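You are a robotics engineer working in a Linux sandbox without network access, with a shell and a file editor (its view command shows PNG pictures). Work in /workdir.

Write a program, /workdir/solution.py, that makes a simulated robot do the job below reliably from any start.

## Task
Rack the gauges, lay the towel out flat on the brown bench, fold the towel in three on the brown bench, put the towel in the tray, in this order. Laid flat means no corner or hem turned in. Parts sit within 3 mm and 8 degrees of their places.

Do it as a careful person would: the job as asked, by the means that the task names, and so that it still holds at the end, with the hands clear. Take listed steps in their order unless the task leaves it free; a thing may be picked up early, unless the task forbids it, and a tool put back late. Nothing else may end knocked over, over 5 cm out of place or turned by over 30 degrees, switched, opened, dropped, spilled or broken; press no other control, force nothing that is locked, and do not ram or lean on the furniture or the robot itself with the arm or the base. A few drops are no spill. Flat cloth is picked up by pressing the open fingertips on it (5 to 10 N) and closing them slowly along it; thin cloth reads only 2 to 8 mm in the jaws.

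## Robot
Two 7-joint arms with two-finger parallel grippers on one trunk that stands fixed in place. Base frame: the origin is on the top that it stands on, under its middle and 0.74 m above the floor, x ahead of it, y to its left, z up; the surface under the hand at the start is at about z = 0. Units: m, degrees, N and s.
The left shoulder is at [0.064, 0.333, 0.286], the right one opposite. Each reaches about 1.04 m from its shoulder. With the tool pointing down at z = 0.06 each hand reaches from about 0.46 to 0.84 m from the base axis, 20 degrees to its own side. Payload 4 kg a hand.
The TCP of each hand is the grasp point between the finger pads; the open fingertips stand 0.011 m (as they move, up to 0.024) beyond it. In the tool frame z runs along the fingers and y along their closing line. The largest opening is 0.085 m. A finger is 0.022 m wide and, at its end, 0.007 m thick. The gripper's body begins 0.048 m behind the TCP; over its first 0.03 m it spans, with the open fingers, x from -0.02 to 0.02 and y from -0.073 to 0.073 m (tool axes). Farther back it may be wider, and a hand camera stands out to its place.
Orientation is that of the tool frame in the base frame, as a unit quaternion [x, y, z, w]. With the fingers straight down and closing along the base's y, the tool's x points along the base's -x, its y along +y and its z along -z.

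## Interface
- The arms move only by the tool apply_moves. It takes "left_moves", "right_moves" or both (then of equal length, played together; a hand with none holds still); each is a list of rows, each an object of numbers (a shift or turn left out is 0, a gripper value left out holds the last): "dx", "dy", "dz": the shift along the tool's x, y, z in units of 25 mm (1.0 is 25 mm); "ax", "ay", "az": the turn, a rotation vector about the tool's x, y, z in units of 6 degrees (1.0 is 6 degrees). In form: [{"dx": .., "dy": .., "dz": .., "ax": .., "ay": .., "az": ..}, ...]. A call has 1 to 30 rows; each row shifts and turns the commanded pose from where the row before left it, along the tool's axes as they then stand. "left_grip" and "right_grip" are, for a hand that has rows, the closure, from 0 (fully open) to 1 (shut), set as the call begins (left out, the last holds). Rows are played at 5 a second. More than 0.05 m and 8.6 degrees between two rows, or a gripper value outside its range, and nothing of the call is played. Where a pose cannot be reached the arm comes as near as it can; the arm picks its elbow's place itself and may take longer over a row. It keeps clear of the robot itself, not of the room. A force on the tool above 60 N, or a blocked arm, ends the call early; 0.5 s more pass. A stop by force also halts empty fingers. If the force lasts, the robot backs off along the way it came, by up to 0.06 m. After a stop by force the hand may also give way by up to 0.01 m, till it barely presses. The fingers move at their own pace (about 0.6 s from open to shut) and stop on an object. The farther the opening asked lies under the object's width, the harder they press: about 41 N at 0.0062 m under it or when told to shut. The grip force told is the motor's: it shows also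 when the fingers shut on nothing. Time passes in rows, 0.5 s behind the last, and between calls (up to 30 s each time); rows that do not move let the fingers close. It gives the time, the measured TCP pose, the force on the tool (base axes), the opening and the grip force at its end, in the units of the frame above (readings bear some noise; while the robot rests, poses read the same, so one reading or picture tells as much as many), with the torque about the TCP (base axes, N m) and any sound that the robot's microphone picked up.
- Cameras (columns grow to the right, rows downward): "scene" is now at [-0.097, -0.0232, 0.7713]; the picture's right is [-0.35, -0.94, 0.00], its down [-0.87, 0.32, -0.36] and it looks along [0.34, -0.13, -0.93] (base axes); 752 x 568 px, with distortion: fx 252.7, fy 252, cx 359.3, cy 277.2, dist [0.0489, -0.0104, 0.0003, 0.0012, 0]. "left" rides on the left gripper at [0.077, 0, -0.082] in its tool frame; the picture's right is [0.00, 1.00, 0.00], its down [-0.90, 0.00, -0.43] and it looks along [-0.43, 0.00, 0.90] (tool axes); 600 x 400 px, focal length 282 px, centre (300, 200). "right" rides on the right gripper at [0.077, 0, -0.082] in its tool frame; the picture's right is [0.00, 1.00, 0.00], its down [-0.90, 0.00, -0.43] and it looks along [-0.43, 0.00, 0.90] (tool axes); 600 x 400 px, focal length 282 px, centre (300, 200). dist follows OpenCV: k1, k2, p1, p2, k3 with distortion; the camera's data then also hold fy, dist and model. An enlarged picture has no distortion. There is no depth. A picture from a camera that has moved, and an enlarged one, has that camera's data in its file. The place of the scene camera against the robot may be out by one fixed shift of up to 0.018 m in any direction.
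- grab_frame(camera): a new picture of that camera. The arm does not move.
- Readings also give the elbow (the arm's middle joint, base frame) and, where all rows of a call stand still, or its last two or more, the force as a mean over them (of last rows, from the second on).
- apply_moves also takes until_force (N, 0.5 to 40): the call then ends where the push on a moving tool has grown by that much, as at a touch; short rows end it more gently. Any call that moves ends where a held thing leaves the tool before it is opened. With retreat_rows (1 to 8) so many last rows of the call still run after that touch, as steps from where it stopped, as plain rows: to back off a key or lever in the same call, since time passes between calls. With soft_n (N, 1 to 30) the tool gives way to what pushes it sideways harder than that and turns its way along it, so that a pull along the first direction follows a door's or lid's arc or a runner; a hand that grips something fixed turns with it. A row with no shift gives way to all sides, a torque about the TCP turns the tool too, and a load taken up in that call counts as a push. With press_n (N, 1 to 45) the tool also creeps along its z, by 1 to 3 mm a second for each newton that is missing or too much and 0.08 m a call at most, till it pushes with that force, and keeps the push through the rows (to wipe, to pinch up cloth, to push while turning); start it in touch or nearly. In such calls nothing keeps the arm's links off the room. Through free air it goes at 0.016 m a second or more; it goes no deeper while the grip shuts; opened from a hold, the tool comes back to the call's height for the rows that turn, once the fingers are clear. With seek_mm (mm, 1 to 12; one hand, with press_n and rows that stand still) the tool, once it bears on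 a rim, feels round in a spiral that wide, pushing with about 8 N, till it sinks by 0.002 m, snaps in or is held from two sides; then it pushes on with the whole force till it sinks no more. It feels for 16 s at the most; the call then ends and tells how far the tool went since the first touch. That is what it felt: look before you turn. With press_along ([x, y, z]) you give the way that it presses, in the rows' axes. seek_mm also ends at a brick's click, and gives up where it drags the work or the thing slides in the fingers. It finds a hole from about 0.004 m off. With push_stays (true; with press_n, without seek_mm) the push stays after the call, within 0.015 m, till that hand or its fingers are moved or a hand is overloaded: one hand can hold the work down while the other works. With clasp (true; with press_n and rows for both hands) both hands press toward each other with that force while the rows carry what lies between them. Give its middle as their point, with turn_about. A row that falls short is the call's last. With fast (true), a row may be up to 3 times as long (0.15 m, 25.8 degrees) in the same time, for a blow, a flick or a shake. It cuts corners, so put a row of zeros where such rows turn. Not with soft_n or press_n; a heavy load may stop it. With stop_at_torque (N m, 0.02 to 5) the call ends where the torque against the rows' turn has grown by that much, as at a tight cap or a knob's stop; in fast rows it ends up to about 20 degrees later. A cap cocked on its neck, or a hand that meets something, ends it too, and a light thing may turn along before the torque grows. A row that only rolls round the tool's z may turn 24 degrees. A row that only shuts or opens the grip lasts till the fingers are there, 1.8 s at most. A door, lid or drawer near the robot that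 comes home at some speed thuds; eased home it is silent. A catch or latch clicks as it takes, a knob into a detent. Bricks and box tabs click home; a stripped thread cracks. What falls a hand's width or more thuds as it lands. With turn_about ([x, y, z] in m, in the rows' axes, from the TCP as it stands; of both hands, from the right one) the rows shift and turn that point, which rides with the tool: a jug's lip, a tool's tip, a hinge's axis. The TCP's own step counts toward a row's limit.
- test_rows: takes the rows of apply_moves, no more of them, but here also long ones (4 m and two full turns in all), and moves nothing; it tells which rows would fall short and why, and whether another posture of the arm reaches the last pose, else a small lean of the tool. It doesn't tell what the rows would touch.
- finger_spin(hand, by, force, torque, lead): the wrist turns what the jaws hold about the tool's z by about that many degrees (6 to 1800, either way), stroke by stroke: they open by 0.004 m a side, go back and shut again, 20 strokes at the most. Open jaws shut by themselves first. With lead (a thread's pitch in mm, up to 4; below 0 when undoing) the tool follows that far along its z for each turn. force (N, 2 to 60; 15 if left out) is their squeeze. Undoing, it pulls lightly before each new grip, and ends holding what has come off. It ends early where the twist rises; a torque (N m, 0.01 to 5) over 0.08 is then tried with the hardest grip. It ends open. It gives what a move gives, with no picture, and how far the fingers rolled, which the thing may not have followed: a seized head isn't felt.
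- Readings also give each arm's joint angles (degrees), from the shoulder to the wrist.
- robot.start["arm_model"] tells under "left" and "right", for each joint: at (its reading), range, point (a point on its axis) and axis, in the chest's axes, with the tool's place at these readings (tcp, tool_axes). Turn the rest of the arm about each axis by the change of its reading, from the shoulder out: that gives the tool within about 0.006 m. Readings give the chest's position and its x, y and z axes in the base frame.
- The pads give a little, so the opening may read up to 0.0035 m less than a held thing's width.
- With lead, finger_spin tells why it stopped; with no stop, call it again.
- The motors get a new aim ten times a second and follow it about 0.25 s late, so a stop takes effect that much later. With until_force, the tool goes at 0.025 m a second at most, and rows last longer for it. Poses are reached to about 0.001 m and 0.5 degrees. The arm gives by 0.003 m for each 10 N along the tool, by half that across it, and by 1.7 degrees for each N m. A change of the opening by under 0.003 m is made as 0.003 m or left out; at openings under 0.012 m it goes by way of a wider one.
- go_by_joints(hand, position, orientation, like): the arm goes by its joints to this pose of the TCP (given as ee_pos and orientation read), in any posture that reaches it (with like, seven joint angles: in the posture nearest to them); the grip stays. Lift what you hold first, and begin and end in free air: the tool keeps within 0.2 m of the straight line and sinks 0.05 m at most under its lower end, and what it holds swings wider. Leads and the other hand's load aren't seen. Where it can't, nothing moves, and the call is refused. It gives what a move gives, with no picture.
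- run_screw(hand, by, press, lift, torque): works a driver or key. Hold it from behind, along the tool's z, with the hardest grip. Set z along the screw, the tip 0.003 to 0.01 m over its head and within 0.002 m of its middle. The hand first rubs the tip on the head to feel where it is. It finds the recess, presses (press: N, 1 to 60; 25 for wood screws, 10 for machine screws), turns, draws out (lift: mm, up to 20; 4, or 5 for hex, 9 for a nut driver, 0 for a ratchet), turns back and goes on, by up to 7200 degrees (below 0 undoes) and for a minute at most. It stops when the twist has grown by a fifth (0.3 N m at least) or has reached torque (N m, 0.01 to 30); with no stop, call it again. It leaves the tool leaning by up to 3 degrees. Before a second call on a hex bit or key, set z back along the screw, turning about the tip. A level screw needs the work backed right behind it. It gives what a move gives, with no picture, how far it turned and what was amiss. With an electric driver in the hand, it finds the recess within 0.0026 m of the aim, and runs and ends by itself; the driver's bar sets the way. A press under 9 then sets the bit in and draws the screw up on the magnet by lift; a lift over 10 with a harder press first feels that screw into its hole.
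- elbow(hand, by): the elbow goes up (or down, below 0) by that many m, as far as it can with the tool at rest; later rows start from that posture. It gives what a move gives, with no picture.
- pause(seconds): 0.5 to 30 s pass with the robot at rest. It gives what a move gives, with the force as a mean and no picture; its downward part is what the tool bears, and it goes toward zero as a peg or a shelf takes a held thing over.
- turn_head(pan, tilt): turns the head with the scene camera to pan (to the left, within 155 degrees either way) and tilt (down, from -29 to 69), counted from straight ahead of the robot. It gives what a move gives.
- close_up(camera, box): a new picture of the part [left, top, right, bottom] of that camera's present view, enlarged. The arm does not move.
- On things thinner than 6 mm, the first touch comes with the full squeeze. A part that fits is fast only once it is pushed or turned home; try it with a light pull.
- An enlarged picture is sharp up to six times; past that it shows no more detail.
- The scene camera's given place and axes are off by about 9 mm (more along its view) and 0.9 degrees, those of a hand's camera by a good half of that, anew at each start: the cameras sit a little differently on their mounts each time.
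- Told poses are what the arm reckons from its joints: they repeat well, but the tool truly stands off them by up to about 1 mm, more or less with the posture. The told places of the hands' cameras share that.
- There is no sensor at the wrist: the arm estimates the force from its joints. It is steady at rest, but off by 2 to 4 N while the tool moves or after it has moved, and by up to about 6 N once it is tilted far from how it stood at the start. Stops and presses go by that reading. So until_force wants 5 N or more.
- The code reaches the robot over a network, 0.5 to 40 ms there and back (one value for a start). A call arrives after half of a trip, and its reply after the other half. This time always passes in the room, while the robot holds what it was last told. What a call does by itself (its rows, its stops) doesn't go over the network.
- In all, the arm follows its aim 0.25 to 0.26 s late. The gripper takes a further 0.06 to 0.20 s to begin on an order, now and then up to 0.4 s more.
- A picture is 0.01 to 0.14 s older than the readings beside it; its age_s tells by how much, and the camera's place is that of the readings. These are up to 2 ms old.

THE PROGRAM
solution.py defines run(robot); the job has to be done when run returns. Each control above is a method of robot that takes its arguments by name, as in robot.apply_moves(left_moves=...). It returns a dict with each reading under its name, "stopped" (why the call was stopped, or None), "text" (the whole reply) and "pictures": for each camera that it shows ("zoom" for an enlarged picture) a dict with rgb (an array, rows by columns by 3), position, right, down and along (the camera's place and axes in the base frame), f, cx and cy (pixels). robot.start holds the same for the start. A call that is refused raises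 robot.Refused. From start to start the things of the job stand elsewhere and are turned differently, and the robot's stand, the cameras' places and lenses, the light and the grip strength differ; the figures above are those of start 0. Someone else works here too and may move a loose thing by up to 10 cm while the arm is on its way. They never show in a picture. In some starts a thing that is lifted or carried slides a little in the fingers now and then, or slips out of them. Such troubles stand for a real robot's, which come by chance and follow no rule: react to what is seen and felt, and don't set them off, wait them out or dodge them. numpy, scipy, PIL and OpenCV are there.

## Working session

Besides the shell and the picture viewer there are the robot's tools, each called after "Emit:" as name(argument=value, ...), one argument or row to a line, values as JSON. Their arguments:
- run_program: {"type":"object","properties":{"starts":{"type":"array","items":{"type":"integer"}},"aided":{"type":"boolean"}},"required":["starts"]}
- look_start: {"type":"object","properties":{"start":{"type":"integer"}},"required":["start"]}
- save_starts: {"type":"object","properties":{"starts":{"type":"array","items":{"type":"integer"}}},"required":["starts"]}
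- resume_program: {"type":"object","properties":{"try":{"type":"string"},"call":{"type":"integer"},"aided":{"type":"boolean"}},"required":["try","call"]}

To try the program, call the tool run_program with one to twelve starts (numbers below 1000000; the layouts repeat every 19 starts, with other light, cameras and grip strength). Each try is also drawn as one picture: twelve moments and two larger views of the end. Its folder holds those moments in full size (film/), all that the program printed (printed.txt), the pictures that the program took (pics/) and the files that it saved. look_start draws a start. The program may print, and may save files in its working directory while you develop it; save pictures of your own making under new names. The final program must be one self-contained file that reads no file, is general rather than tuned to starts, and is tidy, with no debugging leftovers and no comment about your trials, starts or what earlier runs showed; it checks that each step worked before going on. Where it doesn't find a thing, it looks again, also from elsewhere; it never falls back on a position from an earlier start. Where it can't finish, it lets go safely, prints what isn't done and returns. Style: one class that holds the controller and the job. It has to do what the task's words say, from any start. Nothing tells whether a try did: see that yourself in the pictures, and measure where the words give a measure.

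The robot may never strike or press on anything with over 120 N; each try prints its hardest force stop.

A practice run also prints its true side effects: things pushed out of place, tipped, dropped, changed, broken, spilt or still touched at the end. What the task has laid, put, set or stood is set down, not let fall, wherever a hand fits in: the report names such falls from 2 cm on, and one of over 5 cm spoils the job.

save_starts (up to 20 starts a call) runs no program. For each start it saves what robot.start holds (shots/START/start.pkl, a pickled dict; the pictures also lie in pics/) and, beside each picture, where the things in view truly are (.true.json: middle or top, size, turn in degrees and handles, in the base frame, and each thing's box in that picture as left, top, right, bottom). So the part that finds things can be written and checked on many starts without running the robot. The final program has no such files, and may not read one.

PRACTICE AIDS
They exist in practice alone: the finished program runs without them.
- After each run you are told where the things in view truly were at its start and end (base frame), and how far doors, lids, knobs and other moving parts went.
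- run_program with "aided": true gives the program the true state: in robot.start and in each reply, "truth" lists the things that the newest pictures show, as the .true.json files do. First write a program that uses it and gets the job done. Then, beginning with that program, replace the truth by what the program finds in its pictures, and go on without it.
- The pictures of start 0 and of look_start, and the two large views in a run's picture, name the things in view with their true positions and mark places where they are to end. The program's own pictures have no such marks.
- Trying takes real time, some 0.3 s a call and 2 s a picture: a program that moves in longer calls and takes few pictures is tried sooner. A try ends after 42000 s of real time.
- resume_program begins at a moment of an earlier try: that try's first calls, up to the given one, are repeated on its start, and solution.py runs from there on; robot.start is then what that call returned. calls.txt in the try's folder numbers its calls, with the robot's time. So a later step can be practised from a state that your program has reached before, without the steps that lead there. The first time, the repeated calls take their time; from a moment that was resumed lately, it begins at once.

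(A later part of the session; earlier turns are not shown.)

```bash
cd /workdir && cat src/50_gauges.py
```

```text
    # ------------------------------------------------------------------ racking the gauges

    def hole(self, name):
        """Where the end of a racked gauge's plug belongs."""
        return self.at(self.rack.centre, HOLE_FLOOR) + self.turn(2, self.rack.angle) @ [HOLES[name], HOLE_LINE, 0]

    def racked(self):
        return {name for name, gauge in self.gauges.items()
                if gauge.axis[2] == 1 and np.linalg.norm(gauge.base - self.hole(name)) < 0.009}

    def obstacles(self, without=None):
        """Balls that cover the rack, the tray's rim and the gauges, without the tray or the gauge of that name."""
        balls = [[*(gauge.base + along * gauge.axis), radius] for name, gauge in self.gauges.items() if name != without
                 for along, radius in ((0.006, GAUGES[name] / 2), (0.025, 0.008), (0.039, 0.008), (0.053, 0.008))]
        for box, z, radius, count in ((self.rack, -0.003, 0.02, 12), (self.tray, TRAY_HEIGHT - 0.007, 0.007, 24)):
            if box and without is not box:
                rim = self.laid(self.rectangle(box.size - 1.4 * radius, z, count=count), np.array([[*box.centre, box.angle]]))
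                balls += [[*point, radius] for point in rim[0, :, 0]]
        return np.array(balls)

    def in_heap(self, gauge):
        return bool((np.linalg.norm(self.heap - gauge.base[:2], axis=1) < 0.022).any())

    def grips(self, gauge):
        """Poses in which the fingers can shut on a gauge's handle, one row of headings for each tilt."""
        if gauge.axis[2] > 0.8:
            headings, tilts = np.meshgrid(HEADINGS, np.array([0, 12, -12, 24, -24, 34, -34, 44, -42]) * DEG)
            return np.broadcast_to(gauge.base + (0.06 if self.in_heap(gauge) else 0.05) * gauge.axis,
                                   tilts.shape + (3,)), self.attitude(headings, tilts)
        tilts = np.tile(np.array([0, 15, 30, 40, 50, 60, -15, -30, -40])[:, None], 2) * DEG
        rotations = self.attitude(self.bearing(gauge.axis) + np.array([0, np.pi]), tilts)
        corner = TIP * rotations[..., 2] - 0.011 * np.sign(tilts)[..., None] * rotations[..., 0]
        middle = gauge.base + 0.04 * gauge.axis
        floor = RACK_HEIGHT * (self.outside(self.rack, middle) < 0.015)
        positions = self.at(middle, max(floor + 0.0015, middle[2] - 0.012)) - corner
        return positions.reshape(-1, 1, 3), rotations.reshape(-1, 1, 3, 3)

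    def hover(self, position):
        return self.at(position, np.maximum(position[..., 2] + 0.05, TRAVEL_HEIGHT))

    def grip_cost(self, hand, name, positions, rotations, opening):
        obstacles, other = self.obstacles(name), self.rest_pose(OTHER[hand])
        return (self.strain(hand, positions, rotations, opening, obstacles, other)
                + 0.5 * self.strain(hand, self.hover(positions), rotations, opening, obstacles, other))

    def accessible(self, hand, pose):
        """Whether a hand can get from its rest to above a pose."""
        return self.route(hand, self.rest_pose(hand), (self.hover(pose[0]), pose[1]), self.rest_pose(OTHER[hand]))[1] < 0.006

    def plan_placing(self, hand, name, pose, gauge, goal, limit=50):
        """The cost and the best pose for putting a gauge, which the hand holds as it does at pose, on a goal.

        A gauge that isn't to stand is laid with its handle toward the shoulder, from where it is easy to take."""
        base, axis = (gauge.base - pose[0]) @ pose[1], gauge.axis @ pose[1]
        headings, tilt = HEADINGS, np.arctan2(axis[0], -axis[2])
        if not goal.standing:
            headings = self.bearing(goal.place - self.shoulder[hand]) + np.pi * (tilt > 0) + np.linspace(-0.4, 0.4, 5)
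            tilt -= np.copysign(np.pi / 2, tilt)
        rotations = self.attitude(headings, tilt)
        positions = goal.place + (not goal.standing) * GAUGES[name] / 2 * UP - rotations @ base
        way = np.abs(self.posture(hand, positions, rotations) - self.posture(hand, *pose)).max(-1)
        cost = self.grip_cost(hand, name, positions, rotations, 0.032) + 0.25 * way + 1.5 * abs(tilt)
        for index in np.argsort(cost)[:6]:
            if cost[index] < limit and abs(tilt) < 65 * DEG:
                start, end = (self.hover(pose[0]), pose[1]), (self.hover(positions[index]), rotations[index])
                if (lack := self.route(hand, start, end, self.rest_pose(OTHER[hand]))[1]) < 0.008:
                    return cost[index] + 100 * lack, (positions[index], rotations[index])
        return np.inf, None

    def plan_carry(self, name, gauge, goal):
        """The hand and its best pose for taking a gauge that is to go to a goal, or None."""
        options, (positions, rotations) = [], self.grips(gauge)
        for hand in HANDS:
            cost = self.grip_cost(hand, name, positions, rotations, 0.038)
            cost += 0.15 * np.abs(self.posture(hand, positions, rotations) - self.posture(hand, *self.aim[hand])).max(-1)
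            cost += min(self.tries[name], 3) * self.random.random(cost.shape)
            for side in (rotations[..., 0], rotations[..., 1], -rotations[..., 1]):
                beside = positions + 0.022 * side
                cost += 0.15 * (np.linalg.norm(beside[..., None, :2] - self.heap, axis=-1) < 0.016).sum(-1)
            options += [(cost[row, column], hand, (positions[row, column], rotations[row, column]))
                        for row, column in enumerate(cost.argmin(1))]
        best, limit = None, 50
        for cost, hand, pose in sorted(options, key=lambda option: option[0]):
            total = cost + self.plan_placing(hand, name, pose, gauge, goal, limit - cost)[0] if cost < limit else np.inf
            if total < limit and self.accessible(hand, pose):
                best, limit = (hand, pose), total
        return best

    def goals(self, name, lying):
        """Where a gauge may go, the best first: its hole, or in passing a roomy spot from where that can be reached."""
        home = Record(place=self.hole(name), standing=True, final=True)
        yield home
        places = self.at(self.cells(self.on_bench() & (np.indices(MAP.shape) % 20 == 0).all(0)), 0.0)
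        things = np.concatenate([self.obstacles(name), self.fixed_balls(), np.c_[self.heap, 0 * self.heap]])
        room = np.min([self.gap(np.c_[places, np.zeros(len(places))][:, None], things), self.free_space(places)], 0)
        reach = np.abs([np.linalg.norm(places[:, :2] - self.shoulder[hand][:2], axis=1) - 0.47 for hand in HANDS])
        places = places[np.argsort(reach.min(0) + 0.5 * reach.max(0) - 8 * np.minimum(room, 0.08))[:10]]
        for place in places:
            if self.plan_carry(name, Record(base=place, axis=UP), home):
                yield Record(place=place, standing=True, final=False)
        for place in places if lying else []:
            yield Record(place=place, standing=False, final=False)

    def check_gauge(self, hand, name, expected):
        """Look where a gauge is now, first as a whole and then closely."""
        gauge = self.find_gauge([self.picture(hand)], name, self.grid_around(expected.base, 0.14))
        if gauge:
            ends = gauge.base + np.array([[0], [GAUGE_HEIGHT]]) * gauge.axis
            gauge = self.fit_gauge([self.close_look(hand, ends[:, None] + 0.025 * self.shell())], name, gauge, 0.002)
        return gauge if gauge and gauge.score > 0.14 else None

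    def holds_gauge(self, hand):
        return abs(self.width(hand) - 2 * HANDLE_RADIUS) < 0.004

    def take_gauge(self, name, hand, pose):
        """Look at a gauge once more, grip it and lift it. Tells whether the hand now holds it."""
        expected, (position, rotation) = self.gauges.pop(name), pose
        self.note("take", name, hand, self.posture(hand, position, rotation) / DEG, np.arcsin(rotation[2, 0]) / DEG)
        gauge = self.reach({hand: (self.hover(position), rotation)}, 0.038) and self.check_gauge(hand, name, expected)
        self.note("seen", gauge)
        if not gauge or gauge.score < 0.3:
            self.misses.append((name, expected.base[:2]))
        if not gauge:
            return False
        self.gauges[name] = gauge
        if name in self.racked() or np.linalg.norm(gauge.base - expected.base) > 0.015 or gauge.axis @ expected.axis < 0.97:
            return False
        self.tries[name] += 1
        positions, rotations = (array.reshape(-1, *array.shape[2:]) for array in self.grips(gauge))
        best = (rotations * rotation).sum((1, 2)).argmax()
        position, rotation = positions[best], rotations[best]
        narrow = self.in_heap(gauge) and gauge.axis[2] == 1
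        self.follow({hand: [(position + 0.05 * UP, rotation)]}, opening=0.021 if narrow else None)
        self.follow({hand: [(position, rotation)]}, until_force=8)
        if self.pose(hand)[0][2] < position[2] + 0.006:
            self.hold([hand], opening=0.0)
            self.note("gripped", self.width(hand), self.force(hand), self.state[hand + "_grasp_force"])
        if self.holds_gauge(hand):
            self.held = (gauge.base - self.aim[hand][0]) @ rotation, gauge.axis @ rotation
            with_cloth = narrow and self.width(hand) > 2 * HANDLE_RADIUS + 0.001
            self.slip_out(hand, name)
            if with_cloth:
                self.follow({hand: [(self.aim[hand][0] - 0.008 * UP, rotation)]}, until_force=6)
                self.gauges[name] = Record(base=self.at(self.in_hand(hand).base, 0.0), axis=UP)
            else:
                self.rise([hand], step=0.015)
                if self.holds_gauge(hand):
                    return True
        self.hold([hand], opening=0.038)
        self.rise([hand])
        return False

    def slip_out(self, hand, name):
        """Draw a gauge sideways from under the towel, so that it doesn't lift a fold."""
        gauge = self.gauges[name]
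        if self.in_heap(gauge):
            ways = 0.035 * self.at(self.unit(HEADINGS), 0.0) + 0.004 * UP
            covered = (np.linalg.norm((gauge.base + ways)[:, None, :2] - self.heap, axis=-1) < 0.03).sum(1)
            plugs = np.c_[gauge.base + ways, np.full(len(ways), GAUGES[name] / 2)][:, None]
            cost = (0.2 * covered + 50 * (self.gap(plugs, self.obstacles(name)) < 0.005)
                    + self.grip_cost(hand, name, self.aim[hand][0] + ways, np.tile(self.aim[hand][1], (len(ways), 1, 1)), 0.02))
            if cost.min() < 50:
                self.shift([hand], ways[cost.argmin()], step=0.01)

    def in_hand(self, hand):
        position, rotation = self.aim[hand]
        return Record(base=position + rotation @ self.held[0], axis=rotation @ self.held[1])

    def measure_held(self, hand, name, view):
        """Find the gauge between the fingers, where it may have slid or swung. Tells by what angle it has."""
        position, rotation = self.pose(hand)
        middle = self.held[0] + 0.04 * self.held[1]
        start = np.array([middle[0], middle[1], middle[2], np.arctan2(self.held[1][0], -self.held[1][2])])

        def held(trials):
            axis = np.stack([np.sin(trials[:, 3]), 0 * trials[:, 3], -np.cos(trials[:, 3])], -1)
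            return trials[:, :3] - 0.04 * axis, axis

        def score(trials, reach):
            base, axis = held(trials)
            outline = self.gauge_outline(name, position + base @ rotation.T, axis @ rotation.T, view, True)
            return self.edge_score(view, outline, reach, False)

        for scale, needed in ((1, 0.48), (3, 0.52), (5, 0.55)):
            fit, quality = self.search(score, start, [0.0015 * scale, 0.0007, 0.0025 * scale, 0.05 * scale], 0.0015, 150 * scale)
            if quality > needed:
                break
        base, axis = held(np.array([start, fit]))
        rays = base[:, None] + np.array([[0], [GAUGE_HEIGHT]]) * axis[:, None] - CAMERA_PLACE
        shifts = np.diff(np.arctan2(rays[..., 0], rays[..., 2]), axis=0) * np.linalg.norm(rays[0], axis=-1)
        self.note("held", base[1] - base[0], shifts, round(fit[3] - start[3], 3), round(quality, 2), scale)
        if quality < needed or np.abs(shifts).max() < 0.0025:
            return 0.0
        self.held = base[1] * [1, 0, 1], axis[1]
        return abs(fit[3] - start[3])

    def look_past_gauge(self, hand, goal):
        gauge = self.in_hand(hand)
        points = np.array([goal + 0.015 * UP, gauge.base, gauge.base + 0.04 * gauge.axis])
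        return self.close_look(hand, points[:, None] + 0.035 * self.shell(), 1.0)

    def sight_hole(self, name, view):
        """Correct the rack's place by a picture from right over a gauge's hole."""
        outline = self.rack_outline() - [HOLES[name], HOLE_LINE, 0]
        fit, score = self.fit_outline([view], lambda trials: self.laid(outline, trials),
                                      [*self.hole(name)[:2], self.rack.angle], [0.003, 0.003, 0.01], 0.002)
        self.note("hole", fit[:2] - self.hole(name)[:2], round(score, 2))
        self.rack.centre = self.rack.centre + fit[:2] - self.hole(name)[:2]

    def put_gauge(self, hand, name, goal):
        """Put the held gauge down on a goal and let go. Tells whether it was let go."""
        _, pose = self.plan_placing(hand, name, self.aim[hand], self.in_hand(hand), goal)
        if not (pose and self.travel({hand: (self.hover(pose[0]), pose[1])}) and self.holds_gauge(hand)):
            return False
        view, rotation = self.look_past_gauge(hand, goal.place), pose[1]
        if self.measure_held(hand, name, view) > 3.5 * DEG:
            return False
        if goal.final:
            self.sight_hole(name, view)
        base = self.hole(name) if goal.final else goal.place + (not goal.standing) * GAUGES[name] / 2 * UP
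        position = base - rotation @ self.held[0]
        if self.follow({hand: [(position + 0.07 * UP, rotation), (position + 0.024 * UP, rotation)]}):
            self.follow({hand: [(position - 0.016 * UP, rotation)]}, until_force=10)
        self.note("down", self.pose(hand)[0] - position, self.force(hand), self.state["stopped"])
        if goal.final and self.holds_gauge(hand) and self.in_hand(hand).base[2] > base[2] + 0.006:
            self.hold([hand], 2, press_n=9, seek_mm=5, press_along=(-UP @ rotation).tolist())
            self.measure_held(hand, name, self.look_past_gauge(hand, base))
            self.note("seek", self.pose(hand)[0] - position, self.force(hand), self.state["stopped"])
        down = self.holds_gauge(hand) and self.in_hand(hand).base[2] < base[2] + (0.009 if goal.final else 0.006)
        if down:
            self.gauges[name] = Record(base=base, axis=UP if goal.standing else self.in_hand(hand).axis)
            self.hold([hand], opening=0.032)
        self.rise([hand], step=0.025)
        return down

    def check_racked(self, name, views):
        """Forget a racked gauge's place if the views show its hole without it."""
        gauge = self.fit_gauge(views, name, Record(base=self.hole(name), axis=UP), 0.003)
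        self.note("racked?", name, gauge.base - self.hole(name), round(gauge.score, 2))
        in_sight = max(self.sample(view, view.free, gauge.base + np.linspace(0.02, 0.06, 5)[:, None] * UP).min() for view in views)
        if in_sight and (gauge.score < 0.15 or np.linalg.norm(gauge.base - self.hole(name)) > 0.012):
            del self.gauges[name]

    def rack_gauge(self, name):
        """One attempt at taking a gauge to its hole, or to a spot from where that can be done."""
        gauge = self.gauges[name]
        lying = gauge.axis[2] < 0.8
        plans = ((self.plan_carry(name, gauge, goal), goal) for goal in self.goals(name, lying))
        plan, planned = next((pair for pair in plans if pair[0]), (None, None))
        self.note("plan", name, planned)
        if not plan:
            self.misses.append((name, self.gauges.pop(name).base[:2]))
        if not (plan and self.take_gauge(name, *plan)):
            return
        hand = plan[0]
        for goal in chain([planned] * 3, self.goals(name, lying)):
            if self.put_gauge(hand, name, goal):
                if goal.final:
                    self.check_racked(name, [self.close_look(hand, goal.place + 0.03 * UP + 0.04 * self.shell())])
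                return
            if not self.holds_gauge(hand):
                self.gauges = {other: self.gauges[other] for other in self.racked()}
                return
        self.require(False, f"the {name} gauge can't be put down anywhere")

    def rack_gauges(self):
        """Rack the gauges: first those whose holes are hemmed in by the robot, last those that the towel touches."""
        def rank(name):
            nearest = np.linalg.norm(self.fixed_balls()[:, :3] - self.hole(name), axis=1).min()
            return self.missed(name, self.gauges[name].base), self.in_heap(self.gauges[name]), nearest

        idle_surveys = 0
        for _ in range(45):
            if loose := set(self.gauges) - self.racked():
                self.rack_gauge(min(sorted(loose), key=rank))
            elif len(self.racked()) == len(GAUGES) or idle_surveys == 3:
                break
            else:
                self.survey()
                idle_surveys += set(self.gauges) == self.racked()
        self.require(len(self.racked()) == len(GAUGES), "not racked: " + ", ".join(sorted(set(GAUGES) - self.racked())))
        self.note("gauges done")

    @staticmethod
    def require(condition, reason):
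        if not condition:
            raise RuntimeError(reason)

    def note(self, *words):
        pass
```

```bash
cd /workdir && cat src/60_towel_sight.py src/70_towel_plan.py
```

```text
    # ------------------------------------------------------------------ seeing the towel

    def towel_shape(self, views, centre, reach=0.45, z=0.003):
        """The towel's outline (anticlockwise, a point each millimetre) as the views show it on a level, or None."""
        for view in views:
            yellow, value = self.colour(view, "yellow"), view.hsv[..., 2]
            nearby = cv2.GaussianBlur(yellow * value, (0, 0), 12) / (cv2.GaussianBlur(yellow, (0, 0), 12) + 1e-4)
            view.colours["stripe"] = self.colour(view, "steel") * (value > 0.88 * nearby)
        grid = self.grid_around(centre, reach, 0.001)
        places = self.cells(np.ones(grid.shape), grid).reshape(*grid.shape, 2)
        off_rack = self.outside(self.rack, places) > 0.015
        yellow = self.mosaic(views, "yellow", z, grid)
        between = self.morph(yellow > 0.5, cv2.MORPH_CLOSE, 16)
        white = self.mosaic(views, "stripe", z, grid) * (between | (self.outside(self.bench, places) < -0.004) & off_rack)
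        cloth = np.maximum(yellow, self.mosaic(views, "pale", z, grid) * off_rack) + white
        near = cv2.distanceTransform(np.uint8(~self.morph(yellow > 0.6, cv2.MORPH_OPEN, 3)), cv2.DIST_L2, 3) < 22
        parts = self.patches(self.morph(self.morph((cloth > 0.55) & near, cv2.MORPH_CLOSE, 2), cv2.MORPH_OPEN, 1), 1000)
        if not parts:
            return None
        rim = max(cv2.findContours(np.uint8(parts[0].T), cv2.RETR_EXTERNAL, cv2.CHAIN_APPROX_NONE)[0], key=len)[::-1, 0]
        smooth = ndimage.gaussian_filter1d(rim.astype(float), 1.2, axis=0, mode="wrap")
        lengths = np.cumsum(np.linalg.norm(smooth - np.roll(smooth, 1, 0), axis=1))
        line = np.array([np.interp(np.arange(lengths[-1]), lengths, column, period=lengths[-1]) for column in smooth.T]).T
        outline = grid.origin + line * grid.cell
        inward = self.unit(self.bearing(np.roll(line, -3, 0) - np.roll(line, 3, 0)) + np.pi / 2)
        seen = np.max([self.sample(view, view.free, self.at(outline - 0.005 * inward, z)) for view in views], 0)
        return Record(outline=outline, inward=inward, seen=seen > 0, box=self.box_around(outline), grid=grid, white=white, z=z,
                      area=cv2.contourArea(np.float32(outline)), cells=places[::10, ::10][parts[0][::10, ::10]])

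    @staticmethod
    def on_stripe(shape, points):
        return ndimage.map_coordinates(shape.white, np.moveaxis((points - shape.grid.origin) / shape.grid.cell, -1, 0), order=1) > 0.45

    def find_corners(self, shape):
        """The towel's own corners in its outline, the surest first, each with the directions of its two hems.

        They are sharp right angles, and a white stripe meets the long hem at a known distance from them."""
        line, white = shape.outline, self.on_stripe(shape, shape.outline + 0.005 * shape.inward)
        ends = [(np.roll(line, -side * 7, 0), np.roll(line, -side * 32, 0)) for side in (1, -1)]
        hems = np.array([self.bearing(far - near) for near, far in ends])
        angle = (hems[1] - hems[0]) % (2 * np.pi)
        offsets = np.array([((near - line) * self.unit(hem + np.pi / 2)).sum(1) for (near, _), hem in zip(ends, hems)])
        scores = np.exp(-((angle - np.pi / 2) / (28 * DEG)) ** 2 - (offsets ** 2).sum(0) / 0.004 ** 2)
        corners = []
        for index in np.flatnonzero((scores == ndimage.maximum_filter1d(scores, 61, mode="wrap")) & (scores > 0.15)):
            sides = (index + np.outer((1, -1), np.arange(120))) % len(line)
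            stripes = 0.001 * np.c_[white[sides], [True, True]].argmax(1)
            marked = np.abs(stripes[:, None] - STRIPES).min(1) < 0.009
            trust = 0.1 if stripes.min() < STRIPES[0] - 0.025 else 1.0 if marked.any() else 0.45
            if shape.seen[sides[:, :25]].all():
                tip = line[index] + np.linalg.solve(self.unit(hems[:, index] + np.pi / 2), offsets[:, index])
                corners.append(Record(tip=tip, hems=hems[:, index], score=scores[index] * trust,
                                      long=marked.argmax() if marked.sum() == 1 else None))
        return sorted(corners, key=lambda corner: -corner.score)

    def straight_edges(self, shape):
        """The long straight stretches of an outline, each as its points."""
        line = shape.outline
        bends = np.sort([np.linalg.norm(line - bend, axis=1).argmin() for bend in cv2.approxPolyDP(np.float32(line), 0.002, True)])
        spans = []
        for first, last in permutations(bends, 2):
            points = line[np.arange(first, first + (last - first) % len(line) + 1) % len(line)]
            chord = points[-1] - points[0]
            offsets = (points - points[0]) @ self.unit(self.bearing(chord) + np.pi / 2)
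            length = np.linalg.norm(chord)
            if length > 0.2 and np.abs(offsets).max() < 0.005 + 0.02 * length and np.abs(offsets[[20, -21]]).max() < 0.007:
                spans.append((first, points))
        return [points for first, points in spans
                if not any(other is not points and (first - start) % len(line) + len(points) <= len(other) for start, other in spans)]

    def judge_edge(self, shape, points):
        """How doubtful it is that a straight edge is a whole hem, and that hem's length.

        The stripes meet a long hem squarely and run alongside a short one."""
        length, angle = np.linalg.norm(points[-1] - points[0]), self.bearing(points[-1] - points[0])
        slants, depths = np.arange(-45, 46, 3) * DEG, np.array([0.007, 0.03, 0.055])
        across = self.unit(angle + np.pi / 2 + slants) / np.cos(slants)[:, None]
        crossing = self.on_stripe(shape, points[:, None, None] + depths[:, None, None] * across).all(1).sum(0)
        slant = np.average(slants, weights=crossing ** 4) if crossing.max() > 6 else np.pi
        depths = STRIPES[0] + np.arange(0, 0.04, 0.004)
        alongside = self.on_stripe(shape, points[40:-40, None] + depths[:, None] * self.unit(angle + np.pi / 2)).mean(0).max()
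        missing = np.abs(1 - length / TOWEL_SIZE)
        return min((min(3.0, (slant / (9 * DEG)) ** 2) + 8 * missing[0], TOWEL_SIZE[0]),
                   (0.3 + 5 * (1 - alongside) + 12 * missing[1] + 5 * (crossing.max() > 6), TOWEL_SIZE[1]))

    def extent(self, shape, angle):
        """The box whose sides fit an outline best, with its length near this angle, and how far its corners are from that."""
        angle = shape.box.angle + np.round((angle - shape.box.angle) / (np.pi / 2)) * np.pi / 2
        sides = np.round((self.bearing(shape.inward) - angle) / (np.pi / 2)) % 4
        local = (shape.outline - shape.box.centre) @ self.turn(2, angle)[:2, :2]
        lines = []
        for side in range(4):
            points = local[sides == side]
            slope, offset = np.polyfit(points[:, 1 - side % 2], points[:, side % 2], 1)
            lines.append([1, -slope, offset] if side % 2 == 0 else [-slope, 1, offset])
        pairs = np.array([[lines[a], lines[b]] for a, b in ((2, 1), (2, 3), (0, 3), (0, 1))])
        corners = shape.box.centre + np.linalg.solve(pairs[..., :2], pairs[..., 2:])[..., 0] @ self.turn(2, angle)[:2, :2].T
        length, width = corners[[0, 1]] - corners[[3, 2]], corners[[1, 2]] - corners[[0, 3]]
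        return Record(centre=corners.mean(0), angle=self.bearing(length.sum(0)), tips=corners,
                      size=np.linalg.norm([length.mean(0), width.mean(0)], axis=1),
                      skew=np.linalg.norm(length[0] - length[1]),
                      gap=np.linalg.norm(shape.outline - corners[:, None], axis=-1).min(1).max())

    def view_from_above(self, target, rank=0):
        """A picture of a place by the hand that is best placed for it (rank 0) or by the other."""
        hand = sorted(HANDS, key=lambda hand: abs(np.linalg.norm(target - self.shoulder[hand][:2]) - 0.4))[rank]
        self.rise(HANDS)
        self.rest([OTHER[hand]]) or self.rest(HANDS)
        self.travel({hand: self.viewpoint(hand, target, 0.5)}, OPENING)
        return self.picture(hand)

    def find_towel(self, z=0.003):
        """The towel's outline, looking again from elsewhere while it is out of sight or partly hidden."""
        views, shape = [], None
        for attempt in range(5):
            if attempt > 1 and not shape or not len(self.heap):
                self.survey()
                self.require(len(self.heap), "the towel isn't in sight")
            target = self.heap.mean(0)
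            if shape:
                target = (target + shape.outline[~shape.seen].mean(0)) / 2
            views = views * bool(shape) + [self.view_from_above(target, attempt // 2 % 2 if shape else attempt % 2)]
            if shape := self.towel_shape(views, self.heap.mean(0), z=z):
                self.heap = shape.cells
                if (~shape.seen).sum() < 10:
                    break
        self.require(shape, "the towel isn't in sight")
        self.note("towel", shape.box.centre, round(shape.box.angle / DEG), shape.box.size, round(shape.area / TOWEL_SIZE.prod(), 3), len(views))
        return shape

    def is_flat(self, shape, skew):
        """Whether the outline has the towel's full size and all four of its corners, and is no more askew than this."""
        if shape.area < 0.95 * TOWEL_SIZE.prod():
            return False
        box = self.extent(shape, shape.box.angle)
        self.note("flat?", box.size, box.skew, box.gap, self.free_space(shape.outline).min())
        return (box.gap < 0.012 and box.skew < skew and (box.size > TOWEL_SIZE - 0.013).all()
                and self.free_space(shape.outline).min() > -0.005)

    # ------------------------------------------------------------------ planning moves with the towel

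    def plan_hand(self, hand, grip, other):
        """The cheapest attitudes of a hand along a grip's way: the cost, the turn chosen and the poses.

        A grip has the fingertips' points, a direction in the cloth at each of them, and the costs of the
        turns by which the closing line may differ from that direction."""
        turns = np.array(list(grip.turns))
        tilt, side = LEANS.T
        rotations = self.attitude(grip.angles[:, None, None] + turns[:, None] + np.pi / 2, tilt) @ self.turn(0, side)
        positions = grip.points[:, None, None] - TIP * rotations[..., 2]
        positions[..., 2] += 0.02 * np.abs(np.sin(side)) + 0.011 * np.abs(np.sin(tilt))
        if grip.held:
            positions[0], rotations[0] = self.aim[hand]
        other = tuple(part[:, None, None] for part in other) if other[0].ndim > 1 else other
        cost = self.strain(hand, positions, rotations, 0.02, self.obstacles(), other) + 0.4 * (tilt ** 2 + side ** 2)
        if grip.points[0, 2] < 0.1:
            cost[0] += 50 * (side != 0) + 4 * tilt ** 4
        cost[0] += np.array(list(grip.turns.values()))[:, None]
        cost[0] *= not grip.held
        cost[-1] += (side / (14 * DEG)) ** 6 + 4 * tilt ** 4
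        joints, total, choices = self.posture(hand, positions, rotations), cost[0], []
        for key in range(1, len(cost)):
            change = np.abs(joints[key][:, :, None] - joints[key - 1][:, None]).max(-1)
            options = total[:, None] + 0.25 * change ** 2 + 50 * (change > 1.9)
            choices.append(options.argmin(-1))
            total = options.min(-1) + cost[key]
        turn, lean = np.unravel_index(total.argmin(), total.shape)
        leans = [lean]
        for choice in choices[::-1]:
            leans.insert(0, choice[turn, leans[0]])
        chosen = np.arange(len(cost)), turn, leans
        return Record(cost=total.min(), turn=turns[turn], poses=(positions[chosen], rotations[chosen]), grip=grip)

    def plan_grips(self, grips, orders=None, limit=50):
        """The cost and the hands' plans for one grip or two, for the best way of sharing them out."""
        best = np.inf, None
        for hands in orders or permutations(HANDS, len(grips)):
            shares = dict(zip(hands, grips))
            if any(np.linalg.norm(grip.points - self.shoulder[hand], axis=1).max() > 0.98 for hand, grip in shares.items()):
                continue
            poses = {hand: self.rest_pose(hand) for hand in HANDS}
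            for hand, grip in shares.items():
                outward = self.bearing(self.shoulder[hand] - grip.points)
                poses[hand] = grip.points + TIP * UP, self.attitude(outward + np.pi, 15 * DEG)
            plans = {}
            for hand in (hands + hands[:-1]):
                plans[hand] = self.plan_hand(hand, shares[hand], poses[OTHER[hand]])
                poses[hand] = plans[hand].poses
            cost = sum(plan.cost for plan in plans.values())
            if cost < min(best[0], limit) and self.passable(plans):
                best = cost, plans
        return best

    def passable(self, plans):
        """Whether the arms keep within their limits and clear of the robot between the keys of their plans too."""
        poses = {hand: self.rest_pose(hand) for hand in HANDS}
        for hand, plan in plans.items():
            keys = np.arange(len(plan.poses[0]))
            steps = np.linspace(0, keys[-1], 4 * keys[-1] + 1)[1:]
            poses[hand] = (np.array([np.interp(steps, keys, column) for column in plan.poses[0].T]).T,
                           Slerp(keys, Rotation.from_matrix(plan.poses[1]))(steps).as_matrix())
        return all(self.clearance(hand, *poses[hand], 0.02, poses[OTHER[hand]]).min() > 0.008
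                   and self.slack(hand, *poses[hand]).min() > -DEG for hand in plans)

    def box_fits(self, centres, angles, size, taper=0.0, for_tray=False):
        """How much room is left round rectangles of this size on the bench, which may narrow toward the back."""
        strokes = self.rectangle(size, 0.0, count=10)
        strokes[..., 1] *= 1 - taper * (0.5 - strokes[..., 0] / size[0])
        outline = self.laid(strokes, np.c_[centres, angles]).reshape(len(centres), strokes.size // 3, 3)
        return np.minimum(self.free_space(outline, for_tray).min(1), self.free_space(centres, for_tray) - 0.3 * size.min())

    def places_for(self, size, taper=0.0):
        """Rectangles of this size that fit on the bench, the handiest first; their angles run over a full turn."""
        centres = self.cells(self.on_bench() & (np.indices(MAP.shape) % 6 == 0).all(0))
        centres = centres[(self.free_space(centres) > size.min() / 2) & (centres[:, 0] > 0.2) & (np.abs(centres[:, 1]) < 0.35)]
        angles = np.tile(self.bench.angle + HEADINGS[::2], len(centres))
        centres = np.repeat(centres, len(HEADINGS[::2]), 0)
        room = self.box_fits(centres, angles, size, taper)
        corners = self.laid(self.rectangle(size, 0.0, count=1), np.c_[centres, angles])[:, :2, :, :2]
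        reach = np.array([np.linalg.norm(corners - self.shoulder[hand][:2], axis=-1) for hand in HANDS])
        cost = (40 * (np.maximum(0, np.abs(reach - 0.48) - 0.15) ** 2).sum((0, 2, 3))
                + 15 * np.maximum(0, 0.2 - corners[..., 0]).sum((1, 2)) + 60 * np.maximum(0, 0.03 - room))
        return [Record(centre=centres[index], angle=angles[index], size=size, cost=cost[index], room=room[index])
                for index in np.argsort(cost) if room[index] > 0.006]

    @staticmethod
    def end_turns(side):
        """The costs of the turns that the closing line may have from square across an edge, at its end on this side."""
        slants = {0.0: 0.0, 22 * DEG * side: 1.0, -22 * DEG * side: 2.0} if side else {0.0: 0.0}
        return {slant + flip: cost for slant, cost in slants.items() for flip in (0, np.pi)}

    def fold_grips(self, box, reach):
        """The grips that take the hem at the back end of a box forward, so that it comes to lie reach farther on."""
        along, across = self.unit(box.angle), self.unit(box.angle + np.pi / 2)
        way = reach - PINCH - 2 * INSET
        arc = np.array([[0, 0], [0.15, 0.4], [0.6, 0.45], [1, 0.1]]) * way
        grips = []
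        for side in (-1, 1):
            start = box.centre + (INSET - box.size[0] / 2) * along + side * (box.size[1] / 2 - INSET) * across
            grips.append(Record(points=self.at(start + arc[:, :1] * along, arc[:, 1] + 0.002), angles=np.full(4, box.angle),
                                turns=self.end_turns(side), held=False))
        return grips

    def plan_folds(self, box):
        """The cost of folding the towel in three where it lies as this box."""
        ends = [Record(**{**vars(box), "angle": box.angle + turn}) for turn in (0, np.pi)]
        first = self.plan_grips(self.fold_grips(ends[0], 2 * box.size[0] / 3))[0]
        return first + (self.plan_grips(self.fold_grips(ends[1], 2 * box.size[0] / 3))[0] if first < np.inf else 0)

    def find_homes(self, count=24):
        """Places where the towel can lie flat and be folded, the best first."""
        homes = [box for box in self.places_for(TOWEL_SIZE) if 0 <= self.wrap(box.angle - self.bench.angle + 0.1) < np.pi]
        homes = [Record(**{**vars(box), "cost": self.plan_folds(box) + 100 * max(0, 0.025 - box.room)})
                 for box in self.spaced(homes, count)]
        return sorted([box for box in homes if box.cost < 30], key=lambda box: box.cost)

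    def laying_way(self, box, side):
        """The fingertips' points for laying the towel as a box, by its front corner on this side (0 for one hand)."""
        hang = box.size[0] - INSET - PINCH / 2
        start = hang + box.run_up
        back, height = np.array([[start, min(hang + 0.07, 0.47)], [start, hang + 0.02], [hang - 0.02, hang - 0.03],
                                 [hang / 2, 0.45 * hang], [0.04, 0.02], [0, 0.005]]).T
        front = box.size[0] / 2 - INSET - PINCH / 2
        return self.at(box.centre + np.outer(front - back, self.unit(box.angle))
                       + side * (box.size[1] / 2 - INSET - 0.006) * self.unit(box.angle + np.pi / 2), height)

    def laying_options(self, span):
        """The best boxes in which to lay the towel when it is held by corners this far apart, or by one (span 0).

        Each comes with its cost and with the hands that take its sides."""
        span = min([0.0, *SPANS], key=lambda known: abs(known - span))
        if span not in self.layings:
            size = np.array([TOWEL_SIZE.prod() / span, span] if span else [0.47, 0.24])
            turns = {TOWEL_SIZE[1]: (0, np.pi), TOWEL_SIZE[0]: (np.pi / 2, -np.pi / 2)}.get(span, ())
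            boxes = [Record(centre=home.centre, angle=home.angle + turn, size=size, cost=home.cost)
                     for home in self.homes[:10] for turn in turns]
            boxes += [Record(**{**vars(box), "cost": 10 * bool(turns) + box.cost})
                      for box in self.spaced(self.places_for(size, 0.6 * (span > TOWEL_SIZE[0])), 12 if turns else 24)]
            boxes = [Record(**{**vars(box), "run_up": run_up, "cost": box.cost + extra})
                     for box in boxes for run_up, extra in RUN_UPS.items()]
            options = []
            for box in boxes:
                alike = [option.cost for option in options if abs(self.wrap(option.box.angle - box.angle)) < 0.7]
                if box.cost > min([30] + alike):
                    continue
                grips = [Record(points=self.laying_way(box, side)[[0, 2, 3, 5]], angles=np.full(4, box.angle), held=False,
                                turns={0.0: 0, np.pi: 0, np.pi / 2: 2, -np.pi / 2: 2}) for side in ((-1, 1) if span else (0,))]
                cost, plans = self.plan_grips(grips)
                start = np.linspace(grips[0].points[0], grips[-1].points[0], 9)
                crowded = np.mean([self.outside(thing, start) < 0.01 for thing in (self.rack, self.tray)])
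                if plans:
                    options.append(Record(box=box, cost=cost + box.cost + 4 * crowded, hands=tuple(plans)))
            self.layings[span] = sorted(options, key=lambda option: option.cost)
        return self.layings[span]

    def spaced(self, boxes, count):
        """The first boxes that differ clearly from one another."""
        kept = []
        for box in boxes:
            if len(kept) < count and all(np.linalg.norm(box.centre - other.centre) > 0.03
                                         or abs(self.wrap(box.angle - other.angle)) > 0.1 for other in kept):
                kept.append(box)
        return kept

    def carrying_grips(self, holds, box):
        """The grips that take one or two holds on the towel up, round to where it is laid as a box, and down.

        A hold has a point and the cloth's direction there: toward the other hold, or else into the cloth."""
        sides = (-1, 1) if len(holds) == 2 else (0,)
        ways = [self.laying_way(box, side) for side in sides]
        first, last = np.array([hold.point for hold in holds]), np.array([way[0] for way in ways])
        if len(holds) == 2:
            heading, span = self.bearing(first[1] - first[0]), np.linalg.norm(first[1] - first[0])
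            swing, slack_span = self.wrap(box.angle + np.pi / 2 - heading), max(span, 0.215)
        else:
            heading, swing, span, slack_span = holds[0].angle, self.wrap(box.angle + np.pi - holds[0].angle), 0, 0
        share = np.array([0, 0, 0.2, 0.6, 1])
        middle = first.mean(0) + share[:, None] * (last.mean(0) - first.mean(0))
        middle[1:, 2] = np.maximum(first[:, 2].max(), last[0, 2] * np.array([0.3, 0.9, 1, 1]))
        grips = []
        for hold, side, way in zip(holds, sides, ways):
            points = middle + side / 2 * self.at(np.interp(share, [0, 0.2], [span, slack_span])[:, None]
                                                 * self.unit(heading + share * swing), 0.0)
            points[0] = hold.point
            twist = self.wrap(heading + np.pi * (side > 0) - hold.angle)
            angles = hold.angle + np.minimum(1, 2 * share) * twist + share * swing
            grips.append(Record(points=np.r_[points, way], angles=np.r_[angles, np.full(len(way), angles[-1])],
                                turns=hold.turns, held=hold.held, side=hold.side))
        return grips

    def plan_laying(self, holds, span, hands=None, flip_cost=3):
        """The hands' plans for laying the towel down from these holds, which certain hands may have already.

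        A hem that is laid with its other face up tends to stay turned in, and this costs extra."""
        candidates = []
        for option, order in product(self.laying_options(span), permutations(range(len(holds)))):
            if not (hands and len(hands) == 2 and option.hands != tuple(hands[index] for index in order)):
                grips = self.carrying_grips([holds[index] for index in order], option.box)
                extra = option.box.cost + flip_cost * sum(grip.side == side for grip, side in zip(grips, (-1, 1)))
                swing = abs(grips[0].angles[-1] - grips[0].angles[0]) * bool(span)
                candidates.append((option.cost - option.box.cost + extra + swing, extra, option, grips))
        best, limit = None, 50
        for estimate, extra, option, grips in sorted(candidates, key=lambda candidate: candidate[0])[:10]:
            if estimate < limit - 2:
                cost, plans = self.plan_grips(grips, [hands if hands and len(hands) == 1 else option.hands])
                if cost + extra < limit:
                    best, limit = Record(plans=plans, box=option.box, cost=cost + extra), cost + extra
        self.note("laying", round(span, 3), best and (list(best.plans), best.box.centre, round(self.wrap(best.box.angle) / DEG), best.box.run_up, [plan.grip.side for plan in best.plans.values()]), round(limit, 1))
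        return best
```

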